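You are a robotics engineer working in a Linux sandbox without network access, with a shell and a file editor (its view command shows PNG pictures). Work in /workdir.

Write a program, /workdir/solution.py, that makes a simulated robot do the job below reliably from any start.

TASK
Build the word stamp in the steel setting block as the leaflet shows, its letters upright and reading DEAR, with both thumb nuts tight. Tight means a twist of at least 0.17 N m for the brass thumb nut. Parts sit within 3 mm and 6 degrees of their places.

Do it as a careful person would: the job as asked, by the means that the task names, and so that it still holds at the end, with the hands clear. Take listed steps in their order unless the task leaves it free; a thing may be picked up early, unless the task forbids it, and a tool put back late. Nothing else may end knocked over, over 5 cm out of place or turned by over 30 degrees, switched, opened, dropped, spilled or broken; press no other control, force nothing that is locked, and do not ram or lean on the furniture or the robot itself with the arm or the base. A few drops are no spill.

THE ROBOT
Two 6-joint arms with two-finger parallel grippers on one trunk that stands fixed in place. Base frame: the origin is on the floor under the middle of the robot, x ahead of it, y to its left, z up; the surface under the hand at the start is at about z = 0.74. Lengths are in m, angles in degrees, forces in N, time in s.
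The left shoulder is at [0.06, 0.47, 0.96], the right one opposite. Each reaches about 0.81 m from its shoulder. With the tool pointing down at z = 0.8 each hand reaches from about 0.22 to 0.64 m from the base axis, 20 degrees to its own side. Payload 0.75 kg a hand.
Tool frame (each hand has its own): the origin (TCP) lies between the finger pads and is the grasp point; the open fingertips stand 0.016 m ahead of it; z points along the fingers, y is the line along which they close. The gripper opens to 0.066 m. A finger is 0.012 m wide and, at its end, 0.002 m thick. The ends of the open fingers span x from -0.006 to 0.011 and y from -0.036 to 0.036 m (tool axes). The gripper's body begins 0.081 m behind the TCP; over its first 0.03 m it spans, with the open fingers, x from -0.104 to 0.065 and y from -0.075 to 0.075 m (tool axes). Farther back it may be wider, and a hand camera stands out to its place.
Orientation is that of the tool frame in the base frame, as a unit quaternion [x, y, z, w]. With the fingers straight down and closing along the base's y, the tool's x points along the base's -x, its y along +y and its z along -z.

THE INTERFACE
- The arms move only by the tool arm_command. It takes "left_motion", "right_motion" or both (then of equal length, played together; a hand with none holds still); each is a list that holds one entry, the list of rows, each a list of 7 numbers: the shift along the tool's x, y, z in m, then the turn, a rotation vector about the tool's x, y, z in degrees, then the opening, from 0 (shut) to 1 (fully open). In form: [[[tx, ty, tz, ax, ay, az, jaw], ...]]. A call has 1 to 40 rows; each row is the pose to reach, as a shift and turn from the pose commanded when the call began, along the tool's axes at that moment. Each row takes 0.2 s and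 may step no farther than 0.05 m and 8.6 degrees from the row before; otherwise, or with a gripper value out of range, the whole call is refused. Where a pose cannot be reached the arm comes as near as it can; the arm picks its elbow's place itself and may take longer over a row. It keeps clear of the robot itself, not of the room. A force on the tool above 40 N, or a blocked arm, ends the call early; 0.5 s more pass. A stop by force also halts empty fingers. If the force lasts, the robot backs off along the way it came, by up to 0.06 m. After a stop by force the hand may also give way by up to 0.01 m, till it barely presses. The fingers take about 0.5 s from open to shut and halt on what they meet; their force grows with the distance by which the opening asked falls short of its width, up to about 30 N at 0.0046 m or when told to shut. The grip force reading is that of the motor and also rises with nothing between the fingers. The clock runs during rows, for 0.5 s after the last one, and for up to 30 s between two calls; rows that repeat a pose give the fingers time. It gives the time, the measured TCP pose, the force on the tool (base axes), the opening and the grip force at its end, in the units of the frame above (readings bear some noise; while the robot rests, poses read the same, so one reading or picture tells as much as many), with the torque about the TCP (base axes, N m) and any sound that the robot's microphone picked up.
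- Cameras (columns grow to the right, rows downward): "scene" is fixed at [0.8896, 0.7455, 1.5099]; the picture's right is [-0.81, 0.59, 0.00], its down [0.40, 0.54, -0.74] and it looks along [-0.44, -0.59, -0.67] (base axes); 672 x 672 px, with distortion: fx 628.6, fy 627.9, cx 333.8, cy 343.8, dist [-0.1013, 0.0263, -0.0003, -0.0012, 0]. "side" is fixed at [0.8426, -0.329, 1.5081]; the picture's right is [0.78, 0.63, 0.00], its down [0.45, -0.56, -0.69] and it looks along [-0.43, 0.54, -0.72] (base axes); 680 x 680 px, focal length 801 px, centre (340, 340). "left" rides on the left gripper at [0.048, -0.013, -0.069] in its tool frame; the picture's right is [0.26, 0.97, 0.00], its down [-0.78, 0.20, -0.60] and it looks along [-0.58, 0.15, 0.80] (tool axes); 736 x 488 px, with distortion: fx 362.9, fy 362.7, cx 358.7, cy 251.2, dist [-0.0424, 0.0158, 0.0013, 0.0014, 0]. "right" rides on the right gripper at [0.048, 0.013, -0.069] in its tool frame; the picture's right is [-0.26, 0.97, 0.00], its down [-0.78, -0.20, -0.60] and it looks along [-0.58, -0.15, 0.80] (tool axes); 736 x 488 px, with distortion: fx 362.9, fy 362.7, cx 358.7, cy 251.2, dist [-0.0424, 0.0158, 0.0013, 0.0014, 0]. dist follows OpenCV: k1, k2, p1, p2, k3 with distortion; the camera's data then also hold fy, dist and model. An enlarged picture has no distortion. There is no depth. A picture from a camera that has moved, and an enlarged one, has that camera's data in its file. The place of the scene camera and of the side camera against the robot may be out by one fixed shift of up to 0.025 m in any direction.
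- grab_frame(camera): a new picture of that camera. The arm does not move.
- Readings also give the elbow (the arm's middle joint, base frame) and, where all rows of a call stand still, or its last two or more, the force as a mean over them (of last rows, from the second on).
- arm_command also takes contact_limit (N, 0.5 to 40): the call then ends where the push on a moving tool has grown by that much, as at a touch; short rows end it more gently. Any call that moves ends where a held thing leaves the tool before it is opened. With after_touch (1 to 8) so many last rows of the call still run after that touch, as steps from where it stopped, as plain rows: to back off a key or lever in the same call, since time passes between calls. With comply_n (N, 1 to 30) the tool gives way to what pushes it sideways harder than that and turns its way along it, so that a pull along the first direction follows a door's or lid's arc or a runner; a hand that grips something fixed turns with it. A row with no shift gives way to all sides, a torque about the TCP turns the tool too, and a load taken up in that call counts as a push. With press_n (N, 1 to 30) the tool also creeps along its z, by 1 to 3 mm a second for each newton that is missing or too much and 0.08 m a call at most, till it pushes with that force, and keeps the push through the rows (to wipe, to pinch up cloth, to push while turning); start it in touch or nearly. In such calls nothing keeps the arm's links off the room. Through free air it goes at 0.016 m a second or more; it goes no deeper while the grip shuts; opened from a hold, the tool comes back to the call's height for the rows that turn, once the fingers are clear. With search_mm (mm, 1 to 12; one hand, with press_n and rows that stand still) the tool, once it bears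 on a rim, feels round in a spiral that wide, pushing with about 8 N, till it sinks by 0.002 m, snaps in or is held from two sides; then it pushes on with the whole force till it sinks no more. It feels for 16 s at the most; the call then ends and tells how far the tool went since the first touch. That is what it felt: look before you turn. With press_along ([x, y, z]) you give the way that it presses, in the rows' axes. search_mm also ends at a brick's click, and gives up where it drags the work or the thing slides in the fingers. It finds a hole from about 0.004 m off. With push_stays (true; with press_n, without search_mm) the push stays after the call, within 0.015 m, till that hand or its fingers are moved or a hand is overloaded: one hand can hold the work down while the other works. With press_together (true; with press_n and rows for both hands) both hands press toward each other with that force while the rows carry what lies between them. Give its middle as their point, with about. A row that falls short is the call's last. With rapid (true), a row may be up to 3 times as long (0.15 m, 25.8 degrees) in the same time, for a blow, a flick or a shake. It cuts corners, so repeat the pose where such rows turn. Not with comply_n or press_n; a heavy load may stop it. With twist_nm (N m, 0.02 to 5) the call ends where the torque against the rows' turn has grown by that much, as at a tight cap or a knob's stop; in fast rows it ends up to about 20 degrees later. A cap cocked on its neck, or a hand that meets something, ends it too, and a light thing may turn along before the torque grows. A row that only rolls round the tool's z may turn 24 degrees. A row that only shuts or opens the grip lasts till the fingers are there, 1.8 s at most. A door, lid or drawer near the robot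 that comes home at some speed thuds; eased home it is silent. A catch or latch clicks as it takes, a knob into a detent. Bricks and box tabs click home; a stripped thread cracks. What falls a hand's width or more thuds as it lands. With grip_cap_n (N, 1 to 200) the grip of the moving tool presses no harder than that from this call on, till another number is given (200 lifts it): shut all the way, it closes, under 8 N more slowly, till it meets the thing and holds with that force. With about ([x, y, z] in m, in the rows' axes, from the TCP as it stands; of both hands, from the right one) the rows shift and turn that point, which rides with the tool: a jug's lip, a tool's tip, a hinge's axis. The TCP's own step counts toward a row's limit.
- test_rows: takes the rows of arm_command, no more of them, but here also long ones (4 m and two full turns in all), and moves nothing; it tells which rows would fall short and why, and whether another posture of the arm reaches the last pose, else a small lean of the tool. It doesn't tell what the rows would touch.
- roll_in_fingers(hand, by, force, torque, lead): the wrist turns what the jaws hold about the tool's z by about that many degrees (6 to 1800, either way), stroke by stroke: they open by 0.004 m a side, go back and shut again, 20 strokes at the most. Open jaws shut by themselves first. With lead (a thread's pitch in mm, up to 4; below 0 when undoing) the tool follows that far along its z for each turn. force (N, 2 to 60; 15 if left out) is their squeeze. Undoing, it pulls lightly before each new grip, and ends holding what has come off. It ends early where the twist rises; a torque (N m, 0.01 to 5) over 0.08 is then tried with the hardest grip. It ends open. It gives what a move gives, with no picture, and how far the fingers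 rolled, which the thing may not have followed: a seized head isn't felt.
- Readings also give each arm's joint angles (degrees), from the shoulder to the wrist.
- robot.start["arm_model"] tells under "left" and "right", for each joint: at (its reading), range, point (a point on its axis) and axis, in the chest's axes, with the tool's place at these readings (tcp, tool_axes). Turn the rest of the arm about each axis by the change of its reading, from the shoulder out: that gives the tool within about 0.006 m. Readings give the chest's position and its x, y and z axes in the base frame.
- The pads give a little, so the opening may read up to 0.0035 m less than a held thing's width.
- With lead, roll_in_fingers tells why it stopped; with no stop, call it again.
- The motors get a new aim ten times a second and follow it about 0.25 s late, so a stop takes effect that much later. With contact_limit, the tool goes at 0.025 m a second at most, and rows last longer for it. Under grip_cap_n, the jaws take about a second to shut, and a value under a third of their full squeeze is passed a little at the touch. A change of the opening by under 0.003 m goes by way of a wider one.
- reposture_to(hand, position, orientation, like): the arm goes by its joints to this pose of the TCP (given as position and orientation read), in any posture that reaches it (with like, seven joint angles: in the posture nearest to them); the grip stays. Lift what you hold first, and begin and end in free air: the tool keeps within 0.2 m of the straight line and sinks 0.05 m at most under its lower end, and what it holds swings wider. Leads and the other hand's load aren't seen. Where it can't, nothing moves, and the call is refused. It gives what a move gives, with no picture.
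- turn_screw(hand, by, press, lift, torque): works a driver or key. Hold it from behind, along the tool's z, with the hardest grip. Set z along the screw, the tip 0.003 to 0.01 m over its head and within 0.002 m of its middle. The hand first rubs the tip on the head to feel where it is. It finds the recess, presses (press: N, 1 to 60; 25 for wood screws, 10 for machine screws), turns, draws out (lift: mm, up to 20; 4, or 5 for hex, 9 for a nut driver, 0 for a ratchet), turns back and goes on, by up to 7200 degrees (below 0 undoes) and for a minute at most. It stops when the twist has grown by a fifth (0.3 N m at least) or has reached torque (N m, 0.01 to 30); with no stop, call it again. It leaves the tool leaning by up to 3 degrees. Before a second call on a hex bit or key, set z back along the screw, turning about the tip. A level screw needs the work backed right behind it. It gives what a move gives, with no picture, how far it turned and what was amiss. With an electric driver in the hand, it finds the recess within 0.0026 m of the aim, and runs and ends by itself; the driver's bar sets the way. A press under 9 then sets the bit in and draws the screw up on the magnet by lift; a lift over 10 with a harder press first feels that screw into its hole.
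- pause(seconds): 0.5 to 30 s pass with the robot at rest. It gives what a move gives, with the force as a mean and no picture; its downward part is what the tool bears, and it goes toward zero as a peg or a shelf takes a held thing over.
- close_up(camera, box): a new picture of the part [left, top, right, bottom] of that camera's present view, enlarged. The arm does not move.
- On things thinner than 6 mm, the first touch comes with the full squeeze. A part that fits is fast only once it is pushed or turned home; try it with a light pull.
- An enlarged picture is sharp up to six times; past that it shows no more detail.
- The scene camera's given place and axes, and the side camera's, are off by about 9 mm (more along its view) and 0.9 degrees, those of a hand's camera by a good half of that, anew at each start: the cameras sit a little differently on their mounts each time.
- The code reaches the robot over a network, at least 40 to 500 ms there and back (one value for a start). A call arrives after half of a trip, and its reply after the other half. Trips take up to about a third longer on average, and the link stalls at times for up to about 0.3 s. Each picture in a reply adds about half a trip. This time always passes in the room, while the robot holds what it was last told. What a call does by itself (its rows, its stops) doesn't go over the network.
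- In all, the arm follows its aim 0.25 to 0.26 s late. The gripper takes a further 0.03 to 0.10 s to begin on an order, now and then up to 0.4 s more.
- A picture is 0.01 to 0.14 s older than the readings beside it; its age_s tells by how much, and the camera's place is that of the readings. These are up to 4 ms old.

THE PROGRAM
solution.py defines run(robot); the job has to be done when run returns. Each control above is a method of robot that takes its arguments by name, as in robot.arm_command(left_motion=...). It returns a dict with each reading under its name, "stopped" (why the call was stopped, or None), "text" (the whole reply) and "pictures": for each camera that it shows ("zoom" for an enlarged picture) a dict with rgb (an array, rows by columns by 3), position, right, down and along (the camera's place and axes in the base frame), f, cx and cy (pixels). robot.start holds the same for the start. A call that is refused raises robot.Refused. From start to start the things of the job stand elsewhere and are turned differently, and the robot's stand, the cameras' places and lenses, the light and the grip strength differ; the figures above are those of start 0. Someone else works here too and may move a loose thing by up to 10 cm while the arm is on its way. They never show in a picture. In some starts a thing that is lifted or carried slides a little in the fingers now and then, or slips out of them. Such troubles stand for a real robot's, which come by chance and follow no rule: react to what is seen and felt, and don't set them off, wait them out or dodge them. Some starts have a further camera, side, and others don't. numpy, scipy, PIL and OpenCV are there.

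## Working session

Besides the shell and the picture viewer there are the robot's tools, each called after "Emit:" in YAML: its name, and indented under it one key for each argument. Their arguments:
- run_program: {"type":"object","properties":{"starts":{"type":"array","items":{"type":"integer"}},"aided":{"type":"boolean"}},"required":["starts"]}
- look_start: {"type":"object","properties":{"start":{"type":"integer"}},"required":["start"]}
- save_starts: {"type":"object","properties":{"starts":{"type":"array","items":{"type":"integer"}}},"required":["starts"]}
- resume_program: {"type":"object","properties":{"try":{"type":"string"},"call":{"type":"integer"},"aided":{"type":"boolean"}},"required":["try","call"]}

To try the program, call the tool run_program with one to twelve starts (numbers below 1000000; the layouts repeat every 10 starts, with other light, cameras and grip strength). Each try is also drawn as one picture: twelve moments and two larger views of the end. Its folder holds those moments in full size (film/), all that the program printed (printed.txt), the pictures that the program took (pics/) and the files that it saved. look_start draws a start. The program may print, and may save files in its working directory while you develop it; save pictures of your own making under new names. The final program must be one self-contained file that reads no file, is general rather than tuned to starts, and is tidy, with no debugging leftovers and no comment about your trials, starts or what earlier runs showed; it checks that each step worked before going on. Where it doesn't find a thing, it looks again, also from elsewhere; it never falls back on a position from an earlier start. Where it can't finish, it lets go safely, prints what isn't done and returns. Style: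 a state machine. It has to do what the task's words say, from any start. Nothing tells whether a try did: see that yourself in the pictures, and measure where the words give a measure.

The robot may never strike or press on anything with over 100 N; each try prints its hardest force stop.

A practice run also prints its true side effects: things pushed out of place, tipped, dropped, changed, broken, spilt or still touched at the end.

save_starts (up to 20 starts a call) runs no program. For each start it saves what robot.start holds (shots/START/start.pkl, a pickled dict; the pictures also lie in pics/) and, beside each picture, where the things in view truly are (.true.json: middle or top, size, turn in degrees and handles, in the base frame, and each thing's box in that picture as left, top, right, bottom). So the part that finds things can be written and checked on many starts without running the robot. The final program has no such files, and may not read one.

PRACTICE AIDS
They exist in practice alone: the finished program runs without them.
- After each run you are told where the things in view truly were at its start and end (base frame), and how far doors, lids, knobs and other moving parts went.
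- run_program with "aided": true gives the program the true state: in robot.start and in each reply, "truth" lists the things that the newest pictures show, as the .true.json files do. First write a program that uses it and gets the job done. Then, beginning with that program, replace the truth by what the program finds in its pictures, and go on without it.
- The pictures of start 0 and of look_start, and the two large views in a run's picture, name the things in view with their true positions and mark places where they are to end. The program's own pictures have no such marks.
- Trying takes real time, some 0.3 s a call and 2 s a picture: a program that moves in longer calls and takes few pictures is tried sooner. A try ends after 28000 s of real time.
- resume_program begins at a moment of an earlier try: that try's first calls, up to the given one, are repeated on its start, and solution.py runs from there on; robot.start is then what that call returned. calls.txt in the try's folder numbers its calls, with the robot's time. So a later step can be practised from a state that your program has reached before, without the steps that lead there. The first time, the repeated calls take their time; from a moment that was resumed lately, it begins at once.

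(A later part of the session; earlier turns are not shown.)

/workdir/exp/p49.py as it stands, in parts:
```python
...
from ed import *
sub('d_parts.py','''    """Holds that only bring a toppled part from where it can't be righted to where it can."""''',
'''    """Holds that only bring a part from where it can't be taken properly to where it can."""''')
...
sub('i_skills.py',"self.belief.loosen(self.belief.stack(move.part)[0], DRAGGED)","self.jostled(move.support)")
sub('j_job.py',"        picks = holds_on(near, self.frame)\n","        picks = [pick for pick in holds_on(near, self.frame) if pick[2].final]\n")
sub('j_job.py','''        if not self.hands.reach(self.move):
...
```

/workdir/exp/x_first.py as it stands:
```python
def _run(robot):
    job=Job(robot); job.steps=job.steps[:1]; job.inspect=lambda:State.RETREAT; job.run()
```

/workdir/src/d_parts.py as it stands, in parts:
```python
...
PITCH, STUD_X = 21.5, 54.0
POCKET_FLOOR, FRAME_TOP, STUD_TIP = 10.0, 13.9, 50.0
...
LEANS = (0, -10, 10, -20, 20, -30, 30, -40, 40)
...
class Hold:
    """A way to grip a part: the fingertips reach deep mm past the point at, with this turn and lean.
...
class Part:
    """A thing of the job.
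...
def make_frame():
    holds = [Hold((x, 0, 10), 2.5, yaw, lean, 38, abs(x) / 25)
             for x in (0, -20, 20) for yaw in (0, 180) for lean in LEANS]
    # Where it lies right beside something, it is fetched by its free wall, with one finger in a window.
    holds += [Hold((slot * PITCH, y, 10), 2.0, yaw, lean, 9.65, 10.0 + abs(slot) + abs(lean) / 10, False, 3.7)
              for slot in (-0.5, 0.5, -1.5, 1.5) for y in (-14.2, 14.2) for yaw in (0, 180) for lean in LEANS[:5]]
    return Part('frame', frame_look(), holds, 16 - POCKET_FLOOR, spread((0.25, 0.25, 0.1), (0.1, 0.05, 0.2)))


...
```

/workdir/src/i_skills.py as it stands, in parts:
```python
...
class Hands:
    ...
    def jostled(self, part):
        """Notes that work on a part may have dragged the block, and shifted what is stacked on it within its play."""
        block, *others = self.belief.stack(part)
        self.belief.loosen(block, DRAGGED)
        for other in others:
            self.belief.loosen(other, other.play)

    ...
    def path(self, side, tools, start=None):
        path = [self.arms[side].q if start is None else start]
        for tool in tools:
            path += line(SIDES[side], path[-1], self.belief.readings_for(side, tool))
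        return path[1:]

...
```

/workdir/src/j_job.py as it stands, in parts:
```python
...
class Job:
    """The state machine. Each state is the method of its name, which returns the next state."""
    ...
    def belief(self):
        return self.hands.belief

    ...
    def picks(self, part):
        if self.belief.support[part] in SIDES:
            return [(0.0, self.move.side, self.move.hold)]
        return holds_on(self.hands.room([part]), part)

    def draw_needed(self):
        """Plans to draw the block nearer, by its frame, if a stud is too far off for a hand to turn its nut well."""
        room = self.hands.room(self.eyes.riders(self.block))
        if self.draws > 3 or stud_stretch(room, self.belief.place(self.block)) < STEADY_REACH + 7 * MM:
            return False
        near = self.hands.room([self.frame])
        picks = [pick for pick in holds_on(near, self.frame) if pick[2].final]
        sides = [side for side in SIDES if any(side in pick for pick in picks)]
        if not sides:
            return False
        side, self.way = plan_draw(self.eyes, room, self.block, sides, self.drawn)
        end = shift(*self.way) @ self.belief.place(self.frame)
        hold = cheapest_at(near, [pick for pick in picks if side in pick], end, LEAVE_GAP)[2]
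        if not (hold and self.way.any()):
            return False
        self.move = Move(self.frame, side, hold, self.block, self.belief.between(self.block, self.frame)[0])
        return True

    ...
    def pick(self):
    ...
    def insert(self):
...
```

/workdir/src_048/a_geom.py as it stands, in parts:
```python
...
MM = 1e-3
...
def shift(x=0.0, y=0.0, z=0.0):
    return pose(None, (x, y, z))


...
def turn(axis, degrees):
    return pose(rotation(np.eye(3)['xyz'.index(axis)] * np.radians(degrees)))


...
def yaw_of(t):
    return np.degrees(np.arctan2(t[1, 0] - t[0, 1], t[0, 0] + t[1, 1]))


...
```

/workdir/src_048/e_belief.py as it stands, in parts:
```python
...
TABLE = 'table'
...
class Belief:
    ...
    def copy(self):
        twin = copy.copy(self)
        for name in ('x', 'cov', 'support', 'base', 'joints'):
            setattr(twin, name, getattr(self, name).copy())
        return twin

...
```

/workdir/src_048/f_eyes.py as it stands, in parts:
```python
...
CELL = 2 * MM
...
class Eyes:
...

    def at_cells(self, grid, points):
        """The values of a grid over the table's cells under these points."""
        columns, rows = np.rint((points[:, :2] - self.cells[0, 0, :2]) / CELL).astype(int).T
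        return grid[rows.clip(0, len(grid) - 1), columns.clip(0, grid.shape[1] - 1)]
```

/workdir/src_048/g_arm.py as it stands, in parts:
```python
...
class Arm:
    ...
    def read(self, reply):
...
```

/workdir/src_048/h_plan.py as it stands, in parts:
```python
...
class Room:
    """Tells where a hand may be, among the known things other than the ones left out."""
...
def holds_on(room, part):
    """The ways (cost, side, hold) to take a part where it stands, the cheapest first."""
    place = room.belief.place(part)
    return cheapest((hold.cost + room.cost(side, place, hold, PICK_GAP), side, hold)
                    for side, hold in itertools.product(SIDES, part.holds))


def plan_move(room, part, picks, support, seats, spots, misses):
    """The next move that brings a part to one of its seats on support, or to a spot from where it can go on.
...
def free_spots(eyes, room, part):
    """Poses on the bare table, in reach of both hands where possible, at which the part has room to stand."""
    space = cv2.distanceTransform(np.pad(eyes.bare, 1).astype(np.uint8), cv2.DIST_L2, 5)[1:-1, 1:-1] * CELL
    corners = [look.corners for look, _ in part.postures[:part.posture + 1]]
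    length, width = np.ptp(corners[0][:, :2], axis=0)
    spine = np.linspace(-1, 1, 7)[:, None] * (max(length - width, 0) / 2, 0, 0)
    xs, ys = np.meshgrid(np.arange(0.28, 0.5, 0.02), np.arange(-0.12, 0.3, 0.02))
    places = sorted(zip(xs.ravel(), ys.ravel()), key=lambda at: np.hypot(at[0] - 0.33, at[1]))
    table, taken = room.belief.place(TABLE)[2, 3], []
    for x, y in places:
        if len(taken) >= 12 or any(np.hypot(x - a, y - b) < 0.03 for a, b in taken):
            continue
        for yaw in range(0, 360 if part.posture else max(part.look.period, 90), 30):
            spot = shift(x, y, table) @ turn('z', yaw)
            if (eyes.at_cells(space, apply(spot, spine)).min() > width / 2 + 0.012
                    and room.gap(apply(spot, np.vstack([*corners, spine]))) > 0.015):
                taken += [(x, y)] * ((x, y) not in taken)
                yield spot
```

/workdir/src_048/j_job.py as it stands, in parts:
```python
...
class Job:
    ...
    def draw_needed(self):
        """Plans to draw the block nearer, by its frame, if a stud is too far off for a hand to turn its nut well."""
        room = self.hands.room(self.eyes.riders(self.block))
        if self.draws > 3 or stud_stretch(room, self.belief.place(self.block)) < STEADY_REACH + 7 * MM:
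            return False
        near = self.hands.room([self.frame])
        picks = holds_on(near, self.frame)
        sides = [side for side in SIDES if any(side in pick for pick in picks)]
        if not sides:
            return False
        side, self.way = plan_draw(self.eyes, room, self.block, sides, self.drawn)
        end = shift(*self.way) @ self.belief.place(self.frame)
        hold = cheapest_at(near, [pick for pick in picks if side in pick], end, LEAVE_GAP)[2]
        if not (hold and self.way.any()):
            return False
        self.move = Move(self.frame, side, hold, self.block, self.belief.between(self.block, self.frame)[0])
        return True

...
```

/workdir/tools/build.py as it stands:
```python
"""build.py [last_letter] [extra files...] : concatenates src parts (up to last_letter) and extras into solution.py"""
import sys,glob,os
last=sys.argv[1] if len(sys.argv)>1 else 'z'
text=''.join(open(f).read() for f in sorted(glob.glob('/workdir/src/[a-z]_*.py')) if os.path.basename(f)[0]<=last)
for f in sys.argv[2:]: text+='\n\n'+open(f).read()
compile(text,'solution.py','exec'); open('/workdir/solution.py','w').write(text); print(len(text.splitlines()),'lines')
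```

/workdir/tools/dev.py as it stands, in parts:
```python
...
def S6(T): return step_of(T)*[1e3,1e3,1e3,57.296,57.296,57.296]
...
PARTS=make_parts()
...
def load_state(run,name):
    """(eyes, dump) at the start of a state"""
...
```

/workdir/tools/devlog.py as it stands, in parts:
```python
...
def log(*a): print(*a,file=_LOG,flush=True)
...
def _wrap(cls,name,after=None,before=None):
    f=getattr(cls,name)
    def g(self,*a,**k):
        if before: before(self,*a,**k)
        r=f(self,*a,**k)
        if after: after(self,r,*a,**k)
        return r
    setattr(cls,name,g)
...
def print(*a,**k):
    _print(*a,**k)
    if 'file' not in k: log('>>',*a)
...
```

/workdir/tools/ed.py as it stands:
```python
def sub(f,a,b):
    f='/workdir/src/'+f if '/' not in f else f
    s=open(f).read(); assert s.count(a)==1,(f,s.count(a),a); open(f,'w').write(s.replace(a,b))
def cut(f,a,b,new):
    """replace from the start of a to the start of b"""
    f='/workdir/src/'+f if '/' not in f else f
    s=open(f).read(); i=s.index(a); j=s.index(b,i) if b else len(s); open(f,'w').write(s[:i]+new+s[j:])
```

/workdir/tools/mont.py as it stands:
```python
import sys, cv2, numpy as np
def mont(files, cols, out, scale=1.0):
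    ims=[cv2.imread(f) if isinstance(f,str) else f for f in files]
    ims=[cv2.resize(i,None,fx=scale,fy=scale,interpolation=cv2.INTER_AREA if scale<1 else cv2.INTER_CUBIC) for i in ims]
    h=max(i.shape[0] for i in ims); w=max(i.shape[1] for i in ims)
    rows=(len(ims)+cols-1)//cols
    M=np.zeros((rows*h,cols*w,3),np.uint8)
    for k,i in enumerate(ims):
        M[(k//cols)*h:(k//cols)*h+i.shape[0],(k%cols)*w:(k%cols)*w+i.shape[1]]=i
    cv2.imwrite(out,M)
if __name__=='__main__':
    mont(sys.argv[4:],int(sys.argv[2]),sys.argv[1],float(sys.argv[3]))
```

```bash
cd /workdir; cat > exp/t_181.py <<'E'
exec(open('/workdir/tools/dev.py').read())
E,d=load_state('runs/049_start181','s015_CHOOSE'); fr=PARTS[1]; B=E.belief
room=Room(B,PARTS,[fr]); picks=holds_on(room,fr); print(len(picks),[(round(c,1),s,h.final) for c,s,h in picks[:8]])
spots=list(free_spots(E,room,fr)); print(len(spots),[(S6(s)[[0,1]].round(),round(yaw_of(s))) for s in spots])
im=(E.bare*255).astype(np.uint8).T[::-1,::-1]; cv2.imwrite('view/bare.png',cv2.resize(im,None,fx=3,fy=3,interpolation=0))
E
python exp/t_181.py; python tools/mont.py view/181v.png 2 0.9 runs/049_start181/v0{06,08,13}.jpg view/bare.png
```

```text
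44 [(np.float64(10.5), 'left', False), (np.float64(10.5), 'left', False), (np.float64(10.5), 'left', False), (np.float64(10.5), 'left', False), (np.float64(11.5), 'left', False), (np.float64(11.5), 'left', False), (np.float64(11.5), 'left', False), (np.float64(11.5), 'left', False)]
0 []
```

View /workdir/view/181v.png

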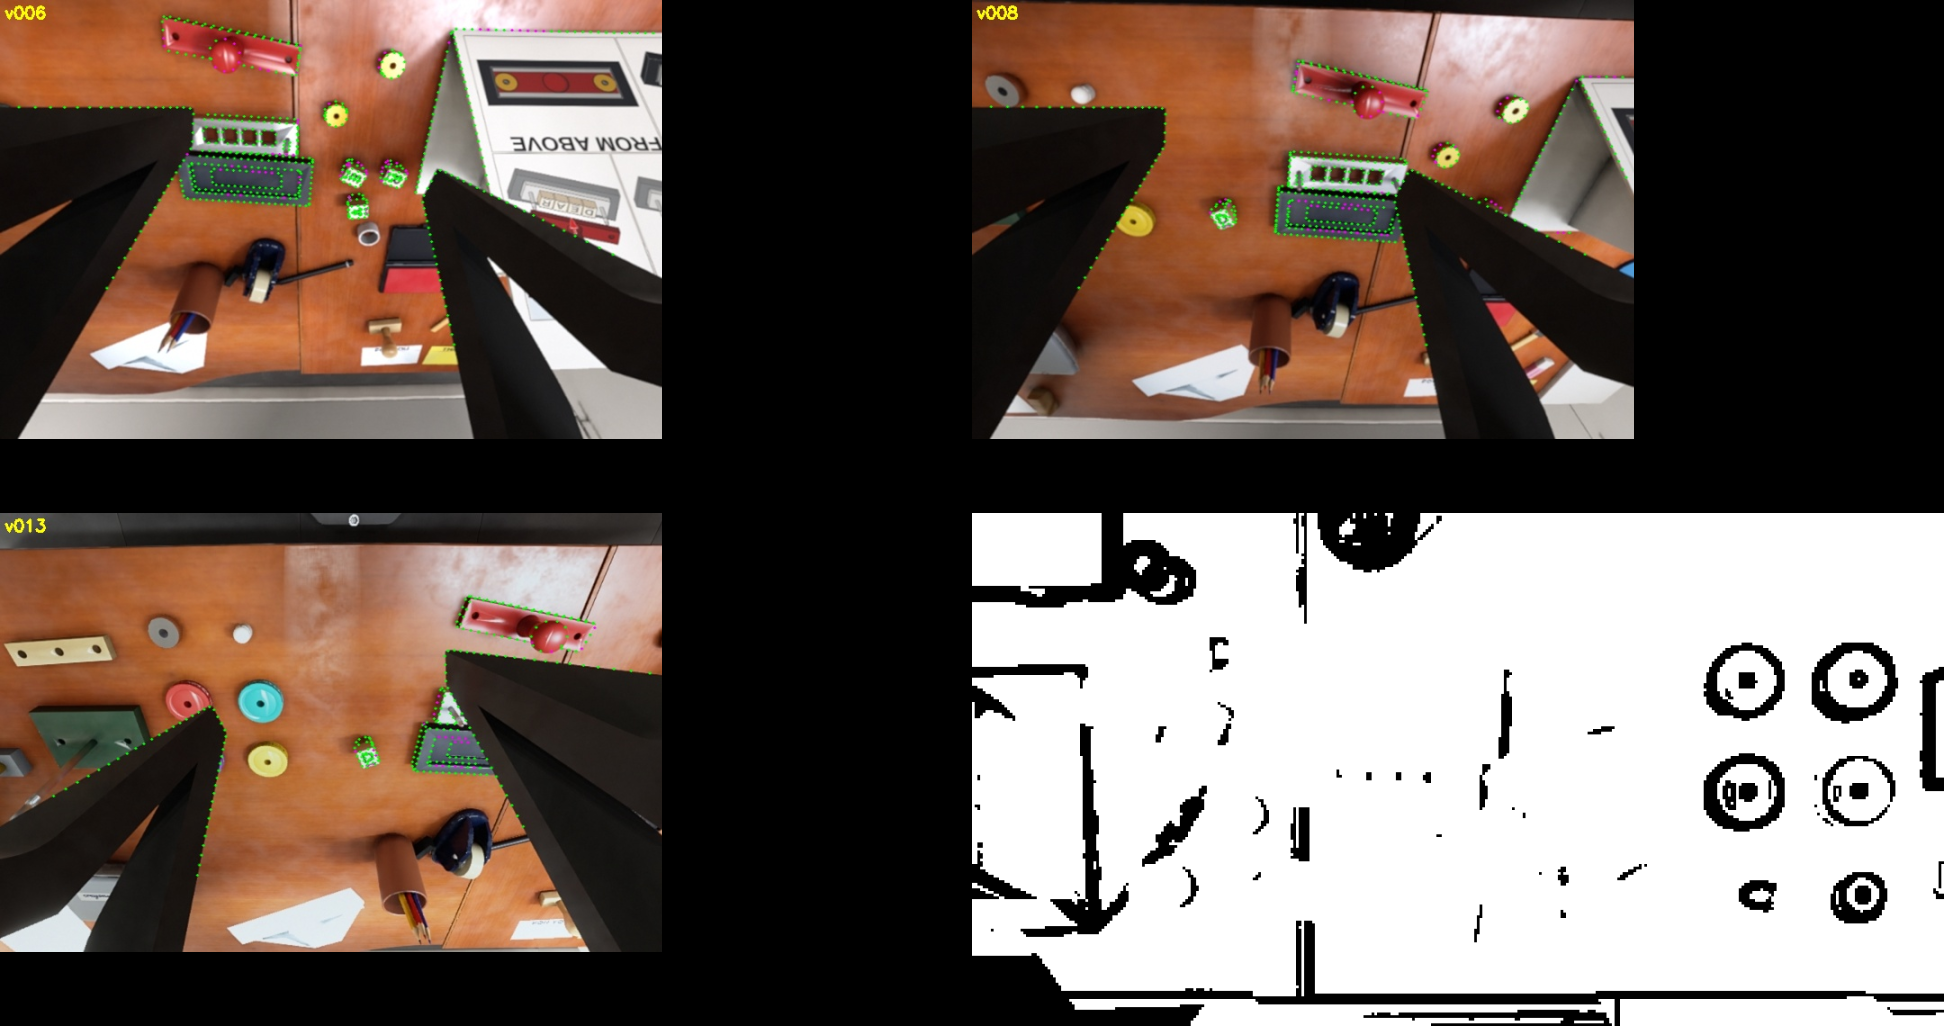

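```bash
cd /workdir; cat > exp/t_spots.py <<'E'
exec(open('/workdir/tools/dev.py').read())
def clean(bare,least):
    n,lab,st,_=cv2.connectedComponentsWithStats(np.uint8(~bare))
    return bare|(st[:,4]<least)[lab]
ims=[]
for run in sorted(glob.glob('runs/04[2579]_start*')):
    fs=sorted(glob.glob(run+'/s*_CHOOSE.pkl'))
    if not fs: continue
    out=[]
    for f,pi in ((fs[0],1),(fs[min(len(fs)-1,12)],2)):
        try: E,d=load_state(run,os.path.basename(f)[:-4])
        except Exception as e: continue
        p=PARTS[pi]; b=E.bare.copy(); row=[]
        for least in (0,15,30,50):
            E.bare=clean(b,least); row.append(len(list(free_spots(E,Room(E.belief,PARTS,[p]),p))))
        out.append(row)
        if pi==2:
            im=np.dstack([clean(b,50),clean(b,30),b]).astype(np.uint8)*255; ims.append(np.pad(np.ascontiguousarray(im.transpose(1,0,2)[::-1,::-1]),((2,2),(2,2),(0,0)),constant_values=128))
    print(run[5:],out)
mont(ims[:24],4,'view/bare.png',1.3)
E
python exp/t_spots.py
```

```text
042_start134 [[8, 9, 9, 19], [21, 24, 24, 24]]
042_start135 [[3, 3, 4, 6], [23, 25, 34, 38]]
042_start136 [[21, 21, 21, 22], [34, 34, 34, 36]]
042_start137 [[4, 10, 10, 10], [24, 33, 33, 33]]
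042_start138 [[6, 16, 16, 16], [8, 16, 15, 17]]
042_start139 [[3, 5, 5, 11], [17, 25, 38, 39]]
042_start140 [[5, 17, 17, 17], [17, 26, 32, 37]]
042_start141 [[4, 8, 8, 8], [40, 42, 42, 42]]
042_start142 [[2, 12, 12, 15], [17, 23, 24, 24]]
042_start143 [[1, 4, 5, 8], [28, 33, 33, 33]]
042_start144 [[5, 7, 7, 7], [20, 17, 28, 29]]
042_start145 [[4, 4, 7, 7], [21, 20, 20, 22]]
045_start122 [[3, 11, 21, 21], [17, 18, 20, 20]]
045_start148 [[2, 9, 9, 12], [11, 12, 12, 14]]
045_start156 [[6, 8, 9, 10], [25, 28, 28, 28]]
045_start158 [[7, 19, 19, 19], [17, 16, 18, 21]]
045_start159 [[4, 11, 11, 11], [18, 26, 26, 26]]
045_start160 [[6, 7, 11, 11], [39, 38, 37, 50]]
045_start162 [[3, 6, 11, 17], [16, 18, 18, 18]]
045_start163 [[2, 3, 3, 6], [27, 24, 26, 27]]
045_start164 [[4, 7, 20, 20], [39, 39, 39, 41]]
045_start165 [[5, 5, 5, 8], [49, 49, 49, 49]]
045_start167 [[0, 3, 4, 4], [17, 18, 31, 33]]
047_start159 [[3, 6, 10, 10], [23, 27, 30, 31]]
047_start163 [[3, 3, 3, 6], [24, 26, 26, 26]]
047_start164 [[3, 5, 19, 19], [45, 45, 45, 45]]
047_start166 [[23, 24, 27, 28], [25, 29, 32, 32]]
047_start168 [[3, 7, 8, 15], [29, 22, 22, 25]]
047_start170 [[3, 10, 14, 14], [27, 46, 47, 47]]
047_start171 [[1, 8, 9, 9], [41, 46, 46, 46]]
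047_start177 [[2, 7, 7, 9], [18, 23, 25, 25]]
049_start181 [[0, 3, 18, 24], [4, 8, 32, 32]]
```

View /workdir/view/bare.png

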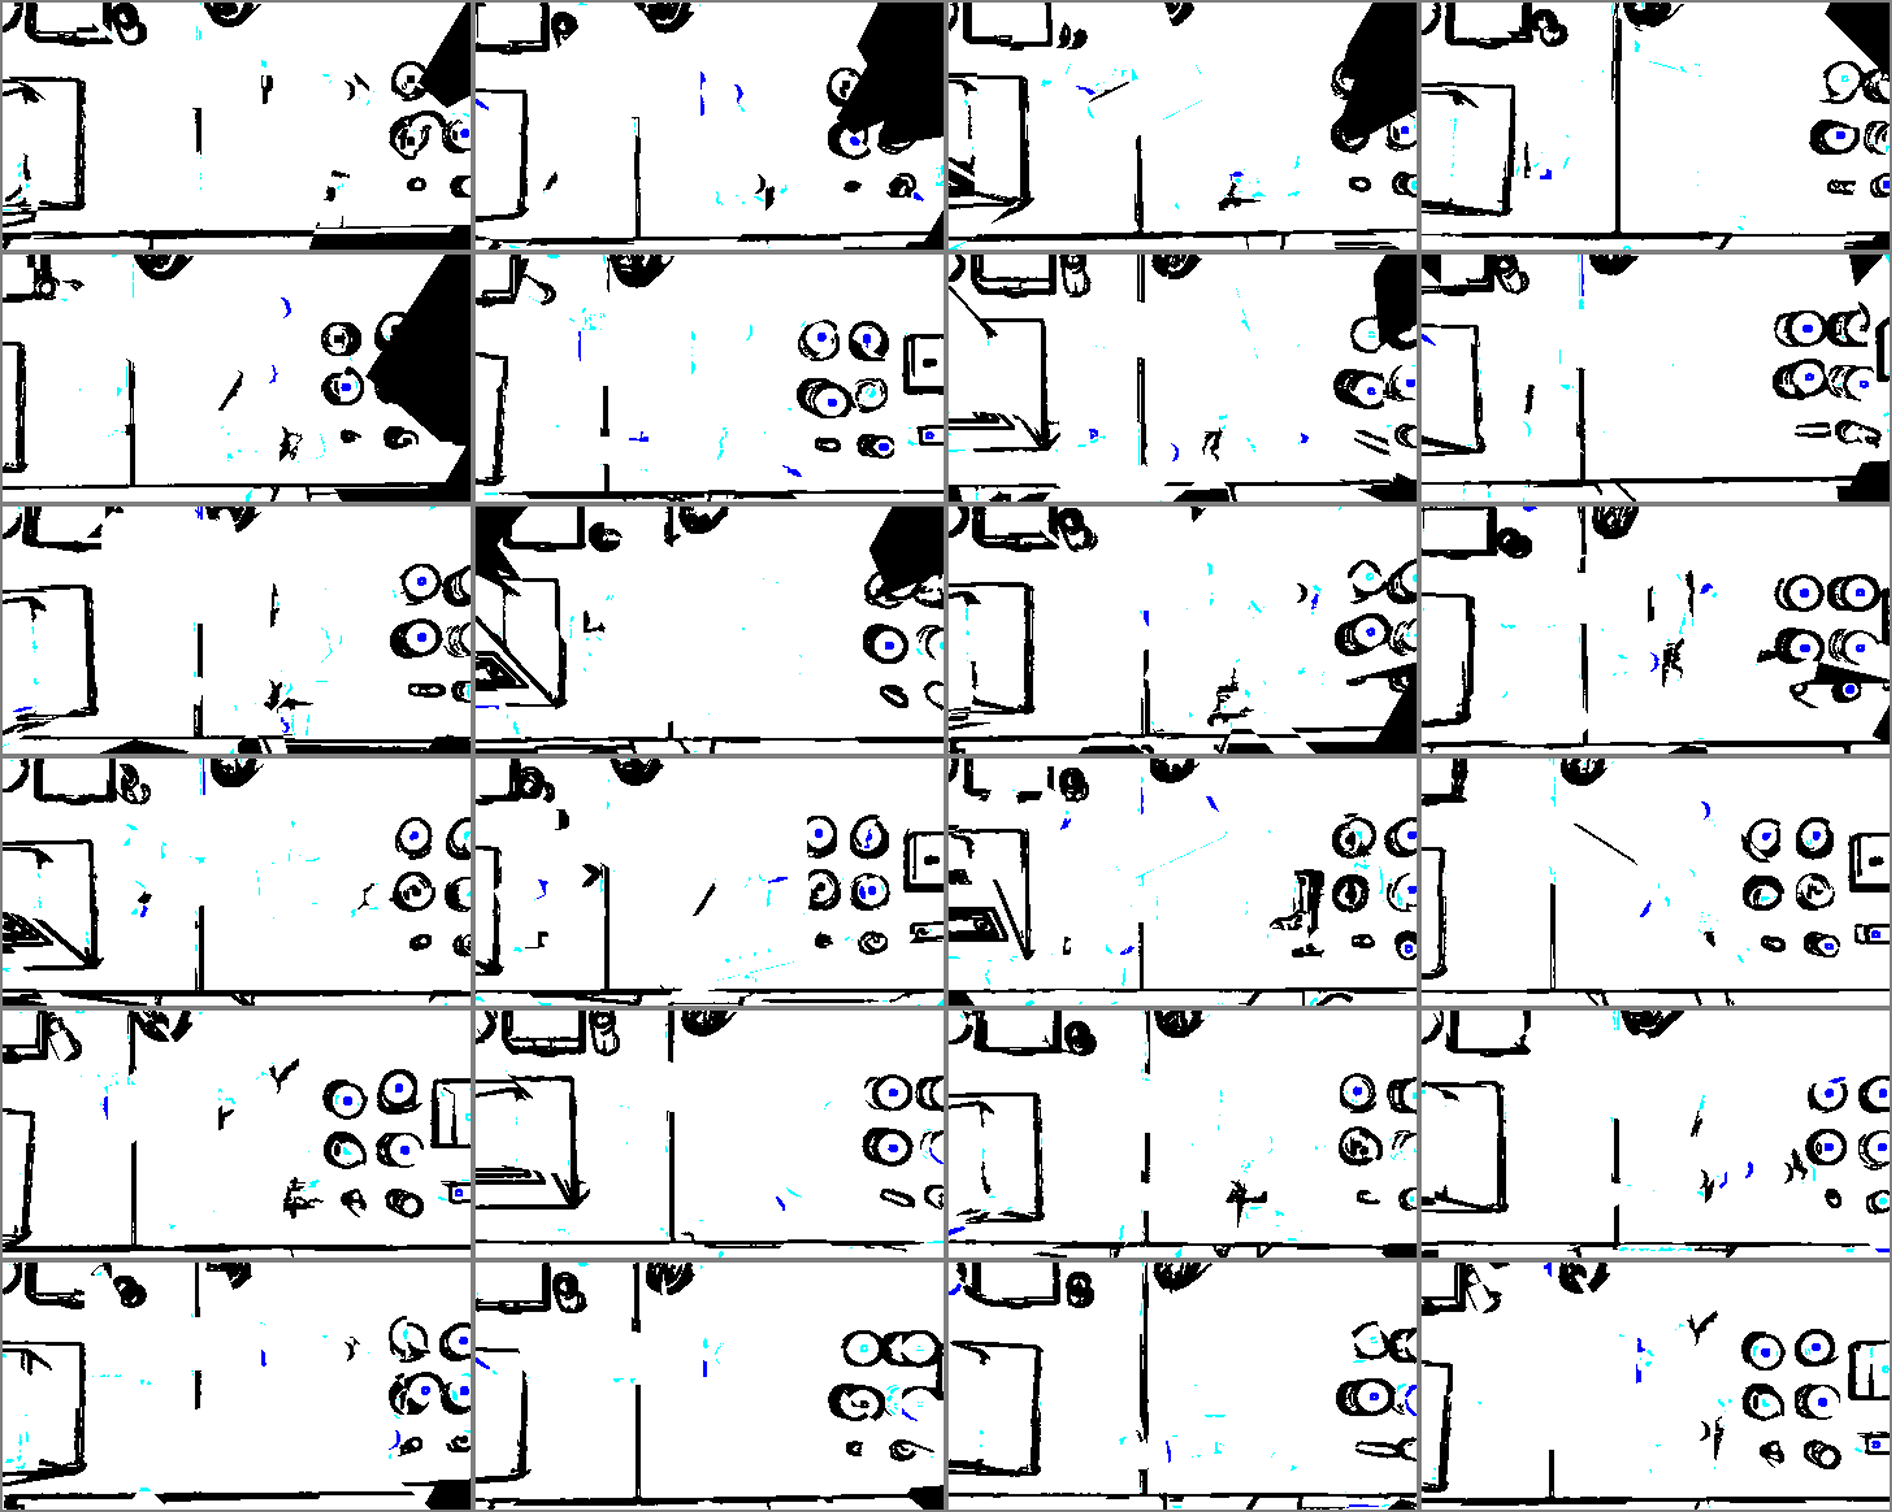

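```bash
cd /workdir; cat > exp/p50.py <<'E'
import sys; sys.path.insert(0,'/workdir/tools')
from ed import *
cut('d_parts.py',"    # Where it lies right beside something","    return Part('frame'",
'''    # Where it lies right beside something, it is taken by its free wall, with one finger in a window.
    holds += [Hold((x, y, 10), 2.0, yaw, lean, 9.65, 10.0 + abs(lean) / 10, aside=3.7)
              for x in (-PITCH / 2, PITCH / 2) for y in (-14.2, 14.2) for yaw in (0, 180) for lean in LEANS[:5]]
''')
sub('j_job.py',"        picks = [pick for pick in holds_on(near, self.frame) if pick[2].final]\n","        picks = holds_on(near, self.frame)\n")
sub('f_eyes.py','''    def at_cells(self, grid, points):
''','''    def space(self):
        """How far each cell is from the nearest one that isn't bare, leaving aside mere specks of shade or glare."""
        _, labels, sizes, _ = cv2.connectedComponentsWithStats(np.uint8(~self.bare))
        bare = self.bare | (sizes[labels, cv2.CC_STAT_AREA] < 30)
        return cv2.distanceTransform(np.pad(np.uint8(bare), 1), cv2.DIST_L2, 5)[1:-1, 1:-1] * CELL

    def at_cells(self, grid, points):
''')
sub('h_plan.py',"    space = cv2.distanceTransform(np.pad(eyes.bare, 1).astype(np.uint8), cv2.DIST_L2, 5)[1:-1, 1:-1] * CELL\n","    space = eyes.space()\n")
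E
python exp/p50.py; cat >> exp/t_181.py <<'E'
t=time.time(); m=plan_move(room,fr,picks,PARTS[0],[shift(z=POCKET_FLOOR * MM) @ turn('z', yaw) for yaw in (0, 180)],iter(spots),0); print(m.side,m.support,S6(m.hold.tool),time.time()-t)
E
python exp/t_181.py | cut -c1-300
cat > exp/x_fetch.py <<'E'
_fetched=set(); _picks=Job.picks
def _p2(job,part):
    r=_picks(job,part)
    if part in (job.frame,job.handle) and part not in _fetched and not part.posture and job.belief.support[part]==TABLE:
        r2=[p for p in r if p[2].cost>=10]; log('  FETCH',part,len(r),len(r2))
        return r2 or r
    return r
Job.picks=_p2
_wrap(Hands,'grasp',lambda s,r,m:_fetched.add(m.part))
E
python tools/build.py z tools/devlog.py exp/x_first.py
```

```text
20 [(np.float64(10.0), 'left', True), (np.float64(10.0), 'left', True), (np.float64(10.0), 'left', True), (np.float64(10.0), 'left', True), (np.float64(11.1), 'left', True), (np.float64(11.1), 'left', True), (np.float64(11.1), 'left', True), (np.float64(11.1), 'left', True)]
18 [(array([320.,   0.]), 0), (array([320.,   0.]), 60), (array([360., -20.]), 120), (array([320., -40.]), 30), (array([320., -40.]), 60), (array([320., -40.]), 90), (array([320., -40.]), 120), (array([320., -40.]), 150), (array([280., -40.]), 90), (array([360., -60.]), 60), (array([360., -60.]), 15
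left setting block [ -7.05  14.2   24.     0.   180.     0.  ] 0.3328378200531006
2465 lines
```

Emit:
resume_program:
  try: "048_start181"
  call: 39

```text
start 181: the program ran to its end; ended at 303 s after 105 calls; force stops 0; side effects: none; picture: runs/050_start181/film.png
truly, at the start (base frame, m): steel setting block middle [0.456, 0.107, 0.748], turned -94.0 degrees; letter frame middle [0.28, -0.066, 0.765], turned -71.0 degrees; letter block middle [0.45, -0.036, 0.756], turned 113.0 degrees; letter block middle [0.439, 0.237, 0.756], turned -27.0 degrees; letter block middle [0.49, 0.248, 0.756], turned -174.0 degrees; letter block middle [0.44, 0.286, 0.756], turned -19.0 degrees; red stamp handle middle [0.308, 0.11, 0.768], turned -100.0 degrees; brass thumb nut middle [0.319, 0.267, 0.747], turned -33.0 degrees; brass thumb nut middle [0.372, 0.214, 0.747], turned -50.0 degrees; teal cipher disc middle [0.39, -0.155, 0.746], turned 12.0 degrees; white end cap middle [0.315, -0.165, 0.75], turned 90.0 degrees; yellow cipher disc middle [0.47, -0.155, 0.746], turned 137.0 degrees; pencil middle [0.621, 0.01, 0.827], turned 91.0 degrees; colored pencil middle [0.621, 0.019, 0.826], turned 90.0 degrees; colored pencil middle [0.621, 0.027, 0.827], turned 89.0 degrees; red cipher disc middle [0.39, -0.235, 0.746], turned -176.0 degrees
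truly, at the end (base frame, m): steel setting block middle [0.455, 0.108, 0.748], turned -94.0 degrees; letter frame middle [0.454, 0.108, 0.775], turned -94.0 degrees; letter block middle [0.45, -0.036, 0.756], turned 113.0 degrees; letter block middle [0.439, 0.237, 0.756], turned -27.0 degrees; letter block middle [0.49, 0.248, 0.756], turned -174.0 degrees; letter block middle [0.44, 0.286, 0.756], turned -19.0 degrees; red stamp handle middle [0.308, 0.11, 0.768], turned -100.0 degrees; brass thumb nut middle [0.319, 0.267, 0.747], turned -33.0 degrees; brass thumb nut middle [0.372, 0.214, 0.747], turned -50.0 degrees; maple bridge middle [0.33, -0.355, 0.745], turned -87.0 degrees; steel knurled nut middle [0.312, -0.24, 0.747], turned 90.0 degrees; stamp leaflet middle [0.378, 0.535, 0.873], turned -89.0 degrees; green iron foot middle [0.435, -0.355, 0.81], turned -90.0 degrees; red cipher disc middle [0.39, -0.235, 0.746], turned -176.0 degrees; brass post middle [0.472, -0.491, 0.799], turned 90.0 degrees; white end cap middle [0.315, -0.165, 0.75], turned 90.0 degrees
The frame did not go in.
The frame is put in place.
```

```bash
cd /workdir
grep -v "^   #" runs/050_start181/log.txt | sed -n '/CHOOSE/,$p' | cut -c1-170 | head -120
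```

```text
== CHOOSE  at 15 cpu 19
      sits frame False table [397.91 110.83   0.06  -0.03  -0.03  87.59]
  move frame left hold [-7.05 14.2  24.    0.    0.  ] -> setting block [ 0.  0. 10.  0.  0.  0.]
== PICK frame at 15 cpu 19
  look v018 left
     sight frame ok 0.70,0.48/0.76 moved [ 0.65  0.01 -0.03  0.1  -0.05 -0.12]
      -> frame on table [399.15 110.56   0.09  -0.01  -0.03  87.42] chi 9
  look v020 left
     sight frame ok 0.68,0.57/0.53 moved [ 0.39 -0.11 -0.43  0.18  0.35  0.03]
      -> frame on table [399.46 110.54   0.04  -0.06   0.05  87.38] chi 13
      off left [ 0.07 -0.85 -5.26] [-0.12 -0.04 -0.13]
      trim [ 0.22 -0.77 -0.3 ]
      off left [-0.74 -0.38 -3.9 ] [0.31 0.32 0.14]
      trim [ 0.3  -0.37 -0.05]
      off left [-1.84  1.99 -3.83] [0.91 0.68 0.07]
      trim [-0.02  0.35  0.1 ]
      off left [-0.17  1.39 -2.25] [0.63 0.13 0.06]
      off left [-0.17  1.39 -2.25] [0.63 0.13 0.06]
      off left [-0.17  1.39 -2.15] [0.63 0.13 0.06]
      off left [-0.36  1.49 -1.95] [0.63 0.13 0.06]
== INSERT frame at 27 cpu 22
  look v029 left
     sight frame ok 0.77,0.65/0.42 moved [-1.48  1.9   0.97  9.42  2.88  0.43]
      surprise frame 137
      -> frame on left [  -7.23  -12.31   24.72   -0.75 -177.14   14.57] chi 5
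     sight setting block ok 0.79,0.75/0.25 moved [-0.04 -0.06 -0.47  0.03  0.43  0.38]
      -> setting block on table [457.4  111.1   -0.11  -0.19   0.08  86.2 ] chi 19
  look v032 left
     sight frame ok 0.88,0.67/0.43 moved [-0.42  0.12  0.79  0.13  0.92 -0.09]
      surprise frame 26
      -> frame on left [  -6.83  -12.32   23.9    -0.72 -176.19   14.68] chi 0
      off frame [ 0.73  0.05 -9.28] [ 0.93 -0.63  0.01]
      trim [-0.25 -1.05  0.23]
      off frame [-3.07  1.1  -8.49] [1.23 0.38 0.43]
      trim [ 0.46 -0.08  0.21]
      off frame [-0.76  1.55 -6.86] [ 1.46 -0.04  0.2 ]
      trim [-0.19 -0.26  0.32]
      off frame [-1.35  1.76 -6.  ] [1.5  0.27 0.22]
      off frame [ -1.35   1.76 -12.  ] [1.5  0.27 0.22]
      off frame [ -1.18   1.38 -11.22] [1.5  0.12 0.06]
      off frame [ -1.02   1.27 -10.37] [ 1.58  0.02 -0.02]
      off frame [-0.19  0.43 -8.47] [ 1.26 -0.11 -0.05]
      off frame [ 0.13  0.29 -7.75] [ 1.17 -0.19 -0.06]
      off frame [ 0.83  0.85 -6.75] [ 1.16 -0.2   0.11]
      off frame [ 0.83  0.86 -6.65] [ 1.16 -0.2   0.11]
      off frame [ 0.73  0.95 -6.65] [ 1.16 -0.19  0.11]
      off frame [ 0.82  0.89 -4.21] [ 1.02 -0.33 -0.23]
      off frame [ 0.82  0.89 -4.21] [ 1.02 -0.33 -0.23]
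  look v045 left
     sight frame ok 0.82,0.77/0.30 moved [ 0.53 -0.37 -1.23 -1.16 -0.37 -0.28]
      surprise frame 32
      -> frame on left [  -7.28  -12.48   25.19   -0.29 -176.68   12.93] chi 1
      inserted False 3.1
>> The frame did not go in.
== CHOOSE frame at 47 cpu 25
      sits frame False left [  -7.28  -12.48   25.19   -0.29 -176.66   12.93]
  move frame left hold [-7.05 14.2  24.    0.    0.  ] -> setting block [ 0.  0. 10.  0.  0.  0.]
== INSERT frame at 47 cpu 25
  look v049 left
     sight frame ok 0.85,0.70/0.42 moved [ 0.04  0.24  0.46  1.36 -0.3  -0.07]
      -> frame on left [  -7.19  -12.27   24.89   -0.18 -176.33   14.81] chi 11
     sight setting block ok 0.75,0.70/0.47 moved [ 0.29  0.4   0.02 -0.19 -0.09 -0.07]
      -> setting block on table [457.05 111.54  -0.1   -0.18  -0.    86.15] chi 2
  look v052 left
     sight frame ok 0.83,0.59/0.42 moved [-0.1   0.13  0.41  0.31 -0.1  -0.04]
      -> frame on left [  -7.14  -12.23   24.75   -0.16 -176.29   15.1 ] chi 5
      off frame [  0.24   0.51 -10.38] [ 0.02 -0.18 -0.2 ]
      trim [-0.25 -0.95  0.03]
      off frame [-1.15  2.75 -8.68] [0.5  0.24 0.29]
      trim [-0.35 -0.13  0.49]
      off frame [-3.07  2.61 -8.43] [0.5  0.97 0.26]
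      trim [0.16 0.22 0.15]
      off frame [-2.56  2.49 -8.21] [0.41 0.89 0.33]
      off frame [ -2.56   2.49 -14.21] [0.41 0.89 0.33]
      off frame [ -1.45   1.21 -11.68] [0.14 0.5  0.29]
      off frame [ -1.34   1.22 -11.38] [0.14 0.5  0.3 ]
      off frame [-0.47  0.36 -8.35] [-0.03  0.35  0.29]
      off frame [ 0.2   0.2  -7.97] [-0.29  0.28  0.43]
      off frame [ 0.32  0.42 -6.67] [-0.29  0.28  0.43]
      off frame [ 1.83  0.3  -4.36] [-0.47 -0.03  0.41]
      off frame [ 1.66 -0.03 -3.76] [-0.45 -0.03  0.25]
      off frame [ 1.56  0.07 -3.76] [-0.45 -0.03  0.25]
      off frame [ 1.36  0.16 -3.66] [-0.45 -0.03  0.25]
  look v065 left
     sight frame ok 0.82,0.73/0.31 moved [-0.08 -0.4  -0.81 -1.48  1.16 -0.08]
      surprise frame 79
      -> frame on left [  -7.03  -12.48   25.6    -0.25 -175.33   12.76] chi 0
      inserted True 3.0
== VERIFY frame at 70 cpu 29
  look v071 left
     sight setting block ok 0.91,0.91/0.74 moved [-0.48  0.17 -0.13  0.11 -0.03  0.05]
      -> setting block on table [456.95 111.22  -0.1   -0.14   0.01  86.11] chi 1
     sight frame ok 0.85,0.83/0.66 moved [-0.99  0.4   2.56  0.95  1.99 -0.27]
      surprise frame 65
      -> frame on setting block [-0.98  0.4  12.55  0.95  1.99 -0.27] chi 0
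== CHOOSE frame at 71 cpu 30
      sits frame False setting block [-0.98  0.4  12.55  0.95  1.99 -0.27]
  move frame left hold [ 1.2  0.  23.5  0.   0. ] -> setting block [ 0.  0. 10.  0.  0.  0.]
== PICK frame at 71 cpu 30
  look v073 left
     sight setting block ok 0.85,0.82/0.72 moved [-0.12 -0.17  0.23  0.02  0.15  0.46]
      -> setting block on table [456.9  111.03  -0.02  -0.13  -0.    86.37] chi 10
  look v075 left
     sight setting block ok 0.96,0.95/0.71 moved [ 0.2   0.04 -0.01  0.05  0.08 -0.58]
      -> setting block on table [456.94 111.17  -0.01  -0.15   0.06  86.15] chi 19
      off left [ 0.44 -1.58 -3.92] [-0.46 -0.4  -0.35]
      trim [ 0.33 -0.76 -0.56]
      off left [ 1.25  0.78 -2.22] [ 0.05 -0.12  0.41]
      trim [-0.43 -0.35  0.58]
      off left [-0.17  0.05 -2.11] [-0.14  0.3   0.01]
      off left [-0.17  0.05 -2.11] [-0.14  0.3   0.01]
      off left [-0.18  0.14 -2.01] [-0.23  0.23  0.  ]
      off left [-0.16  0.25 -1.61] [-0.14  0.3   0.01]
== INSERT frame at 81 cpu 33
  look v083 left
     sight frame ok 0.65,0.55/0.73 moved [ 0.64  0.3  -1.57 -0.02 -0.25 -0.07]
      -> frame on left [ -0.31   0.11  27.65   0.26 178.73  -0.18] chi 17
     sight setting block ok 0.70,0.69/0.37 moved [ 0.26  0.74 -0.4  -0.14  0.17  0.13]
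      -> setting block on table [456.79 111.23  -0.04  -0.2    0.05  86.14] chi 13
  look v086 left
```

View /workdir/runs/050_start181/film.png

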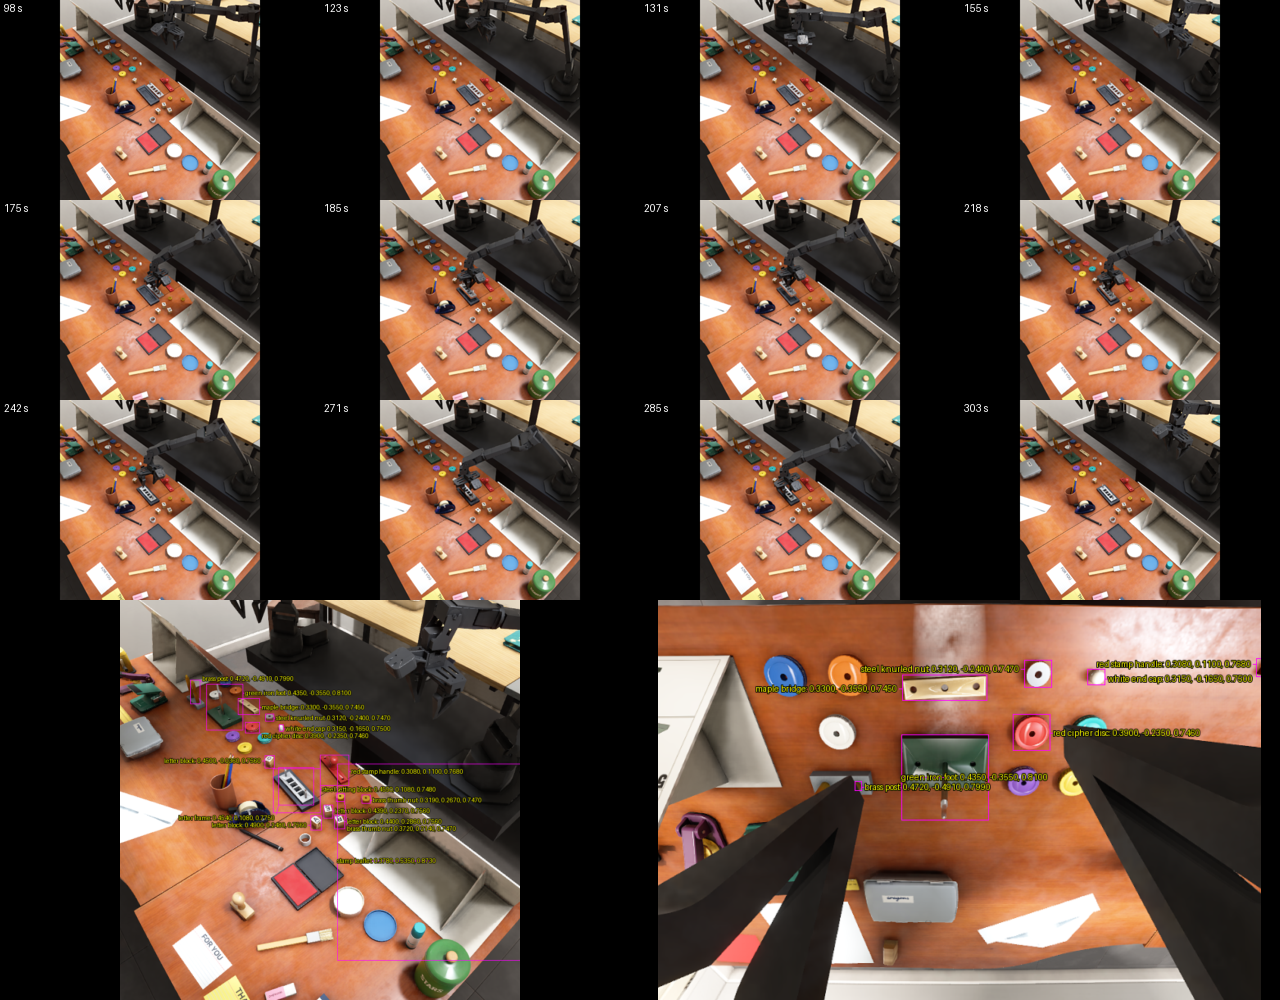

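```bash
cd /workdir; cp -r src src_051; python tools/build.py z tools/devlog.py exp/x_fetch.py
```

```text
2472 lines
```

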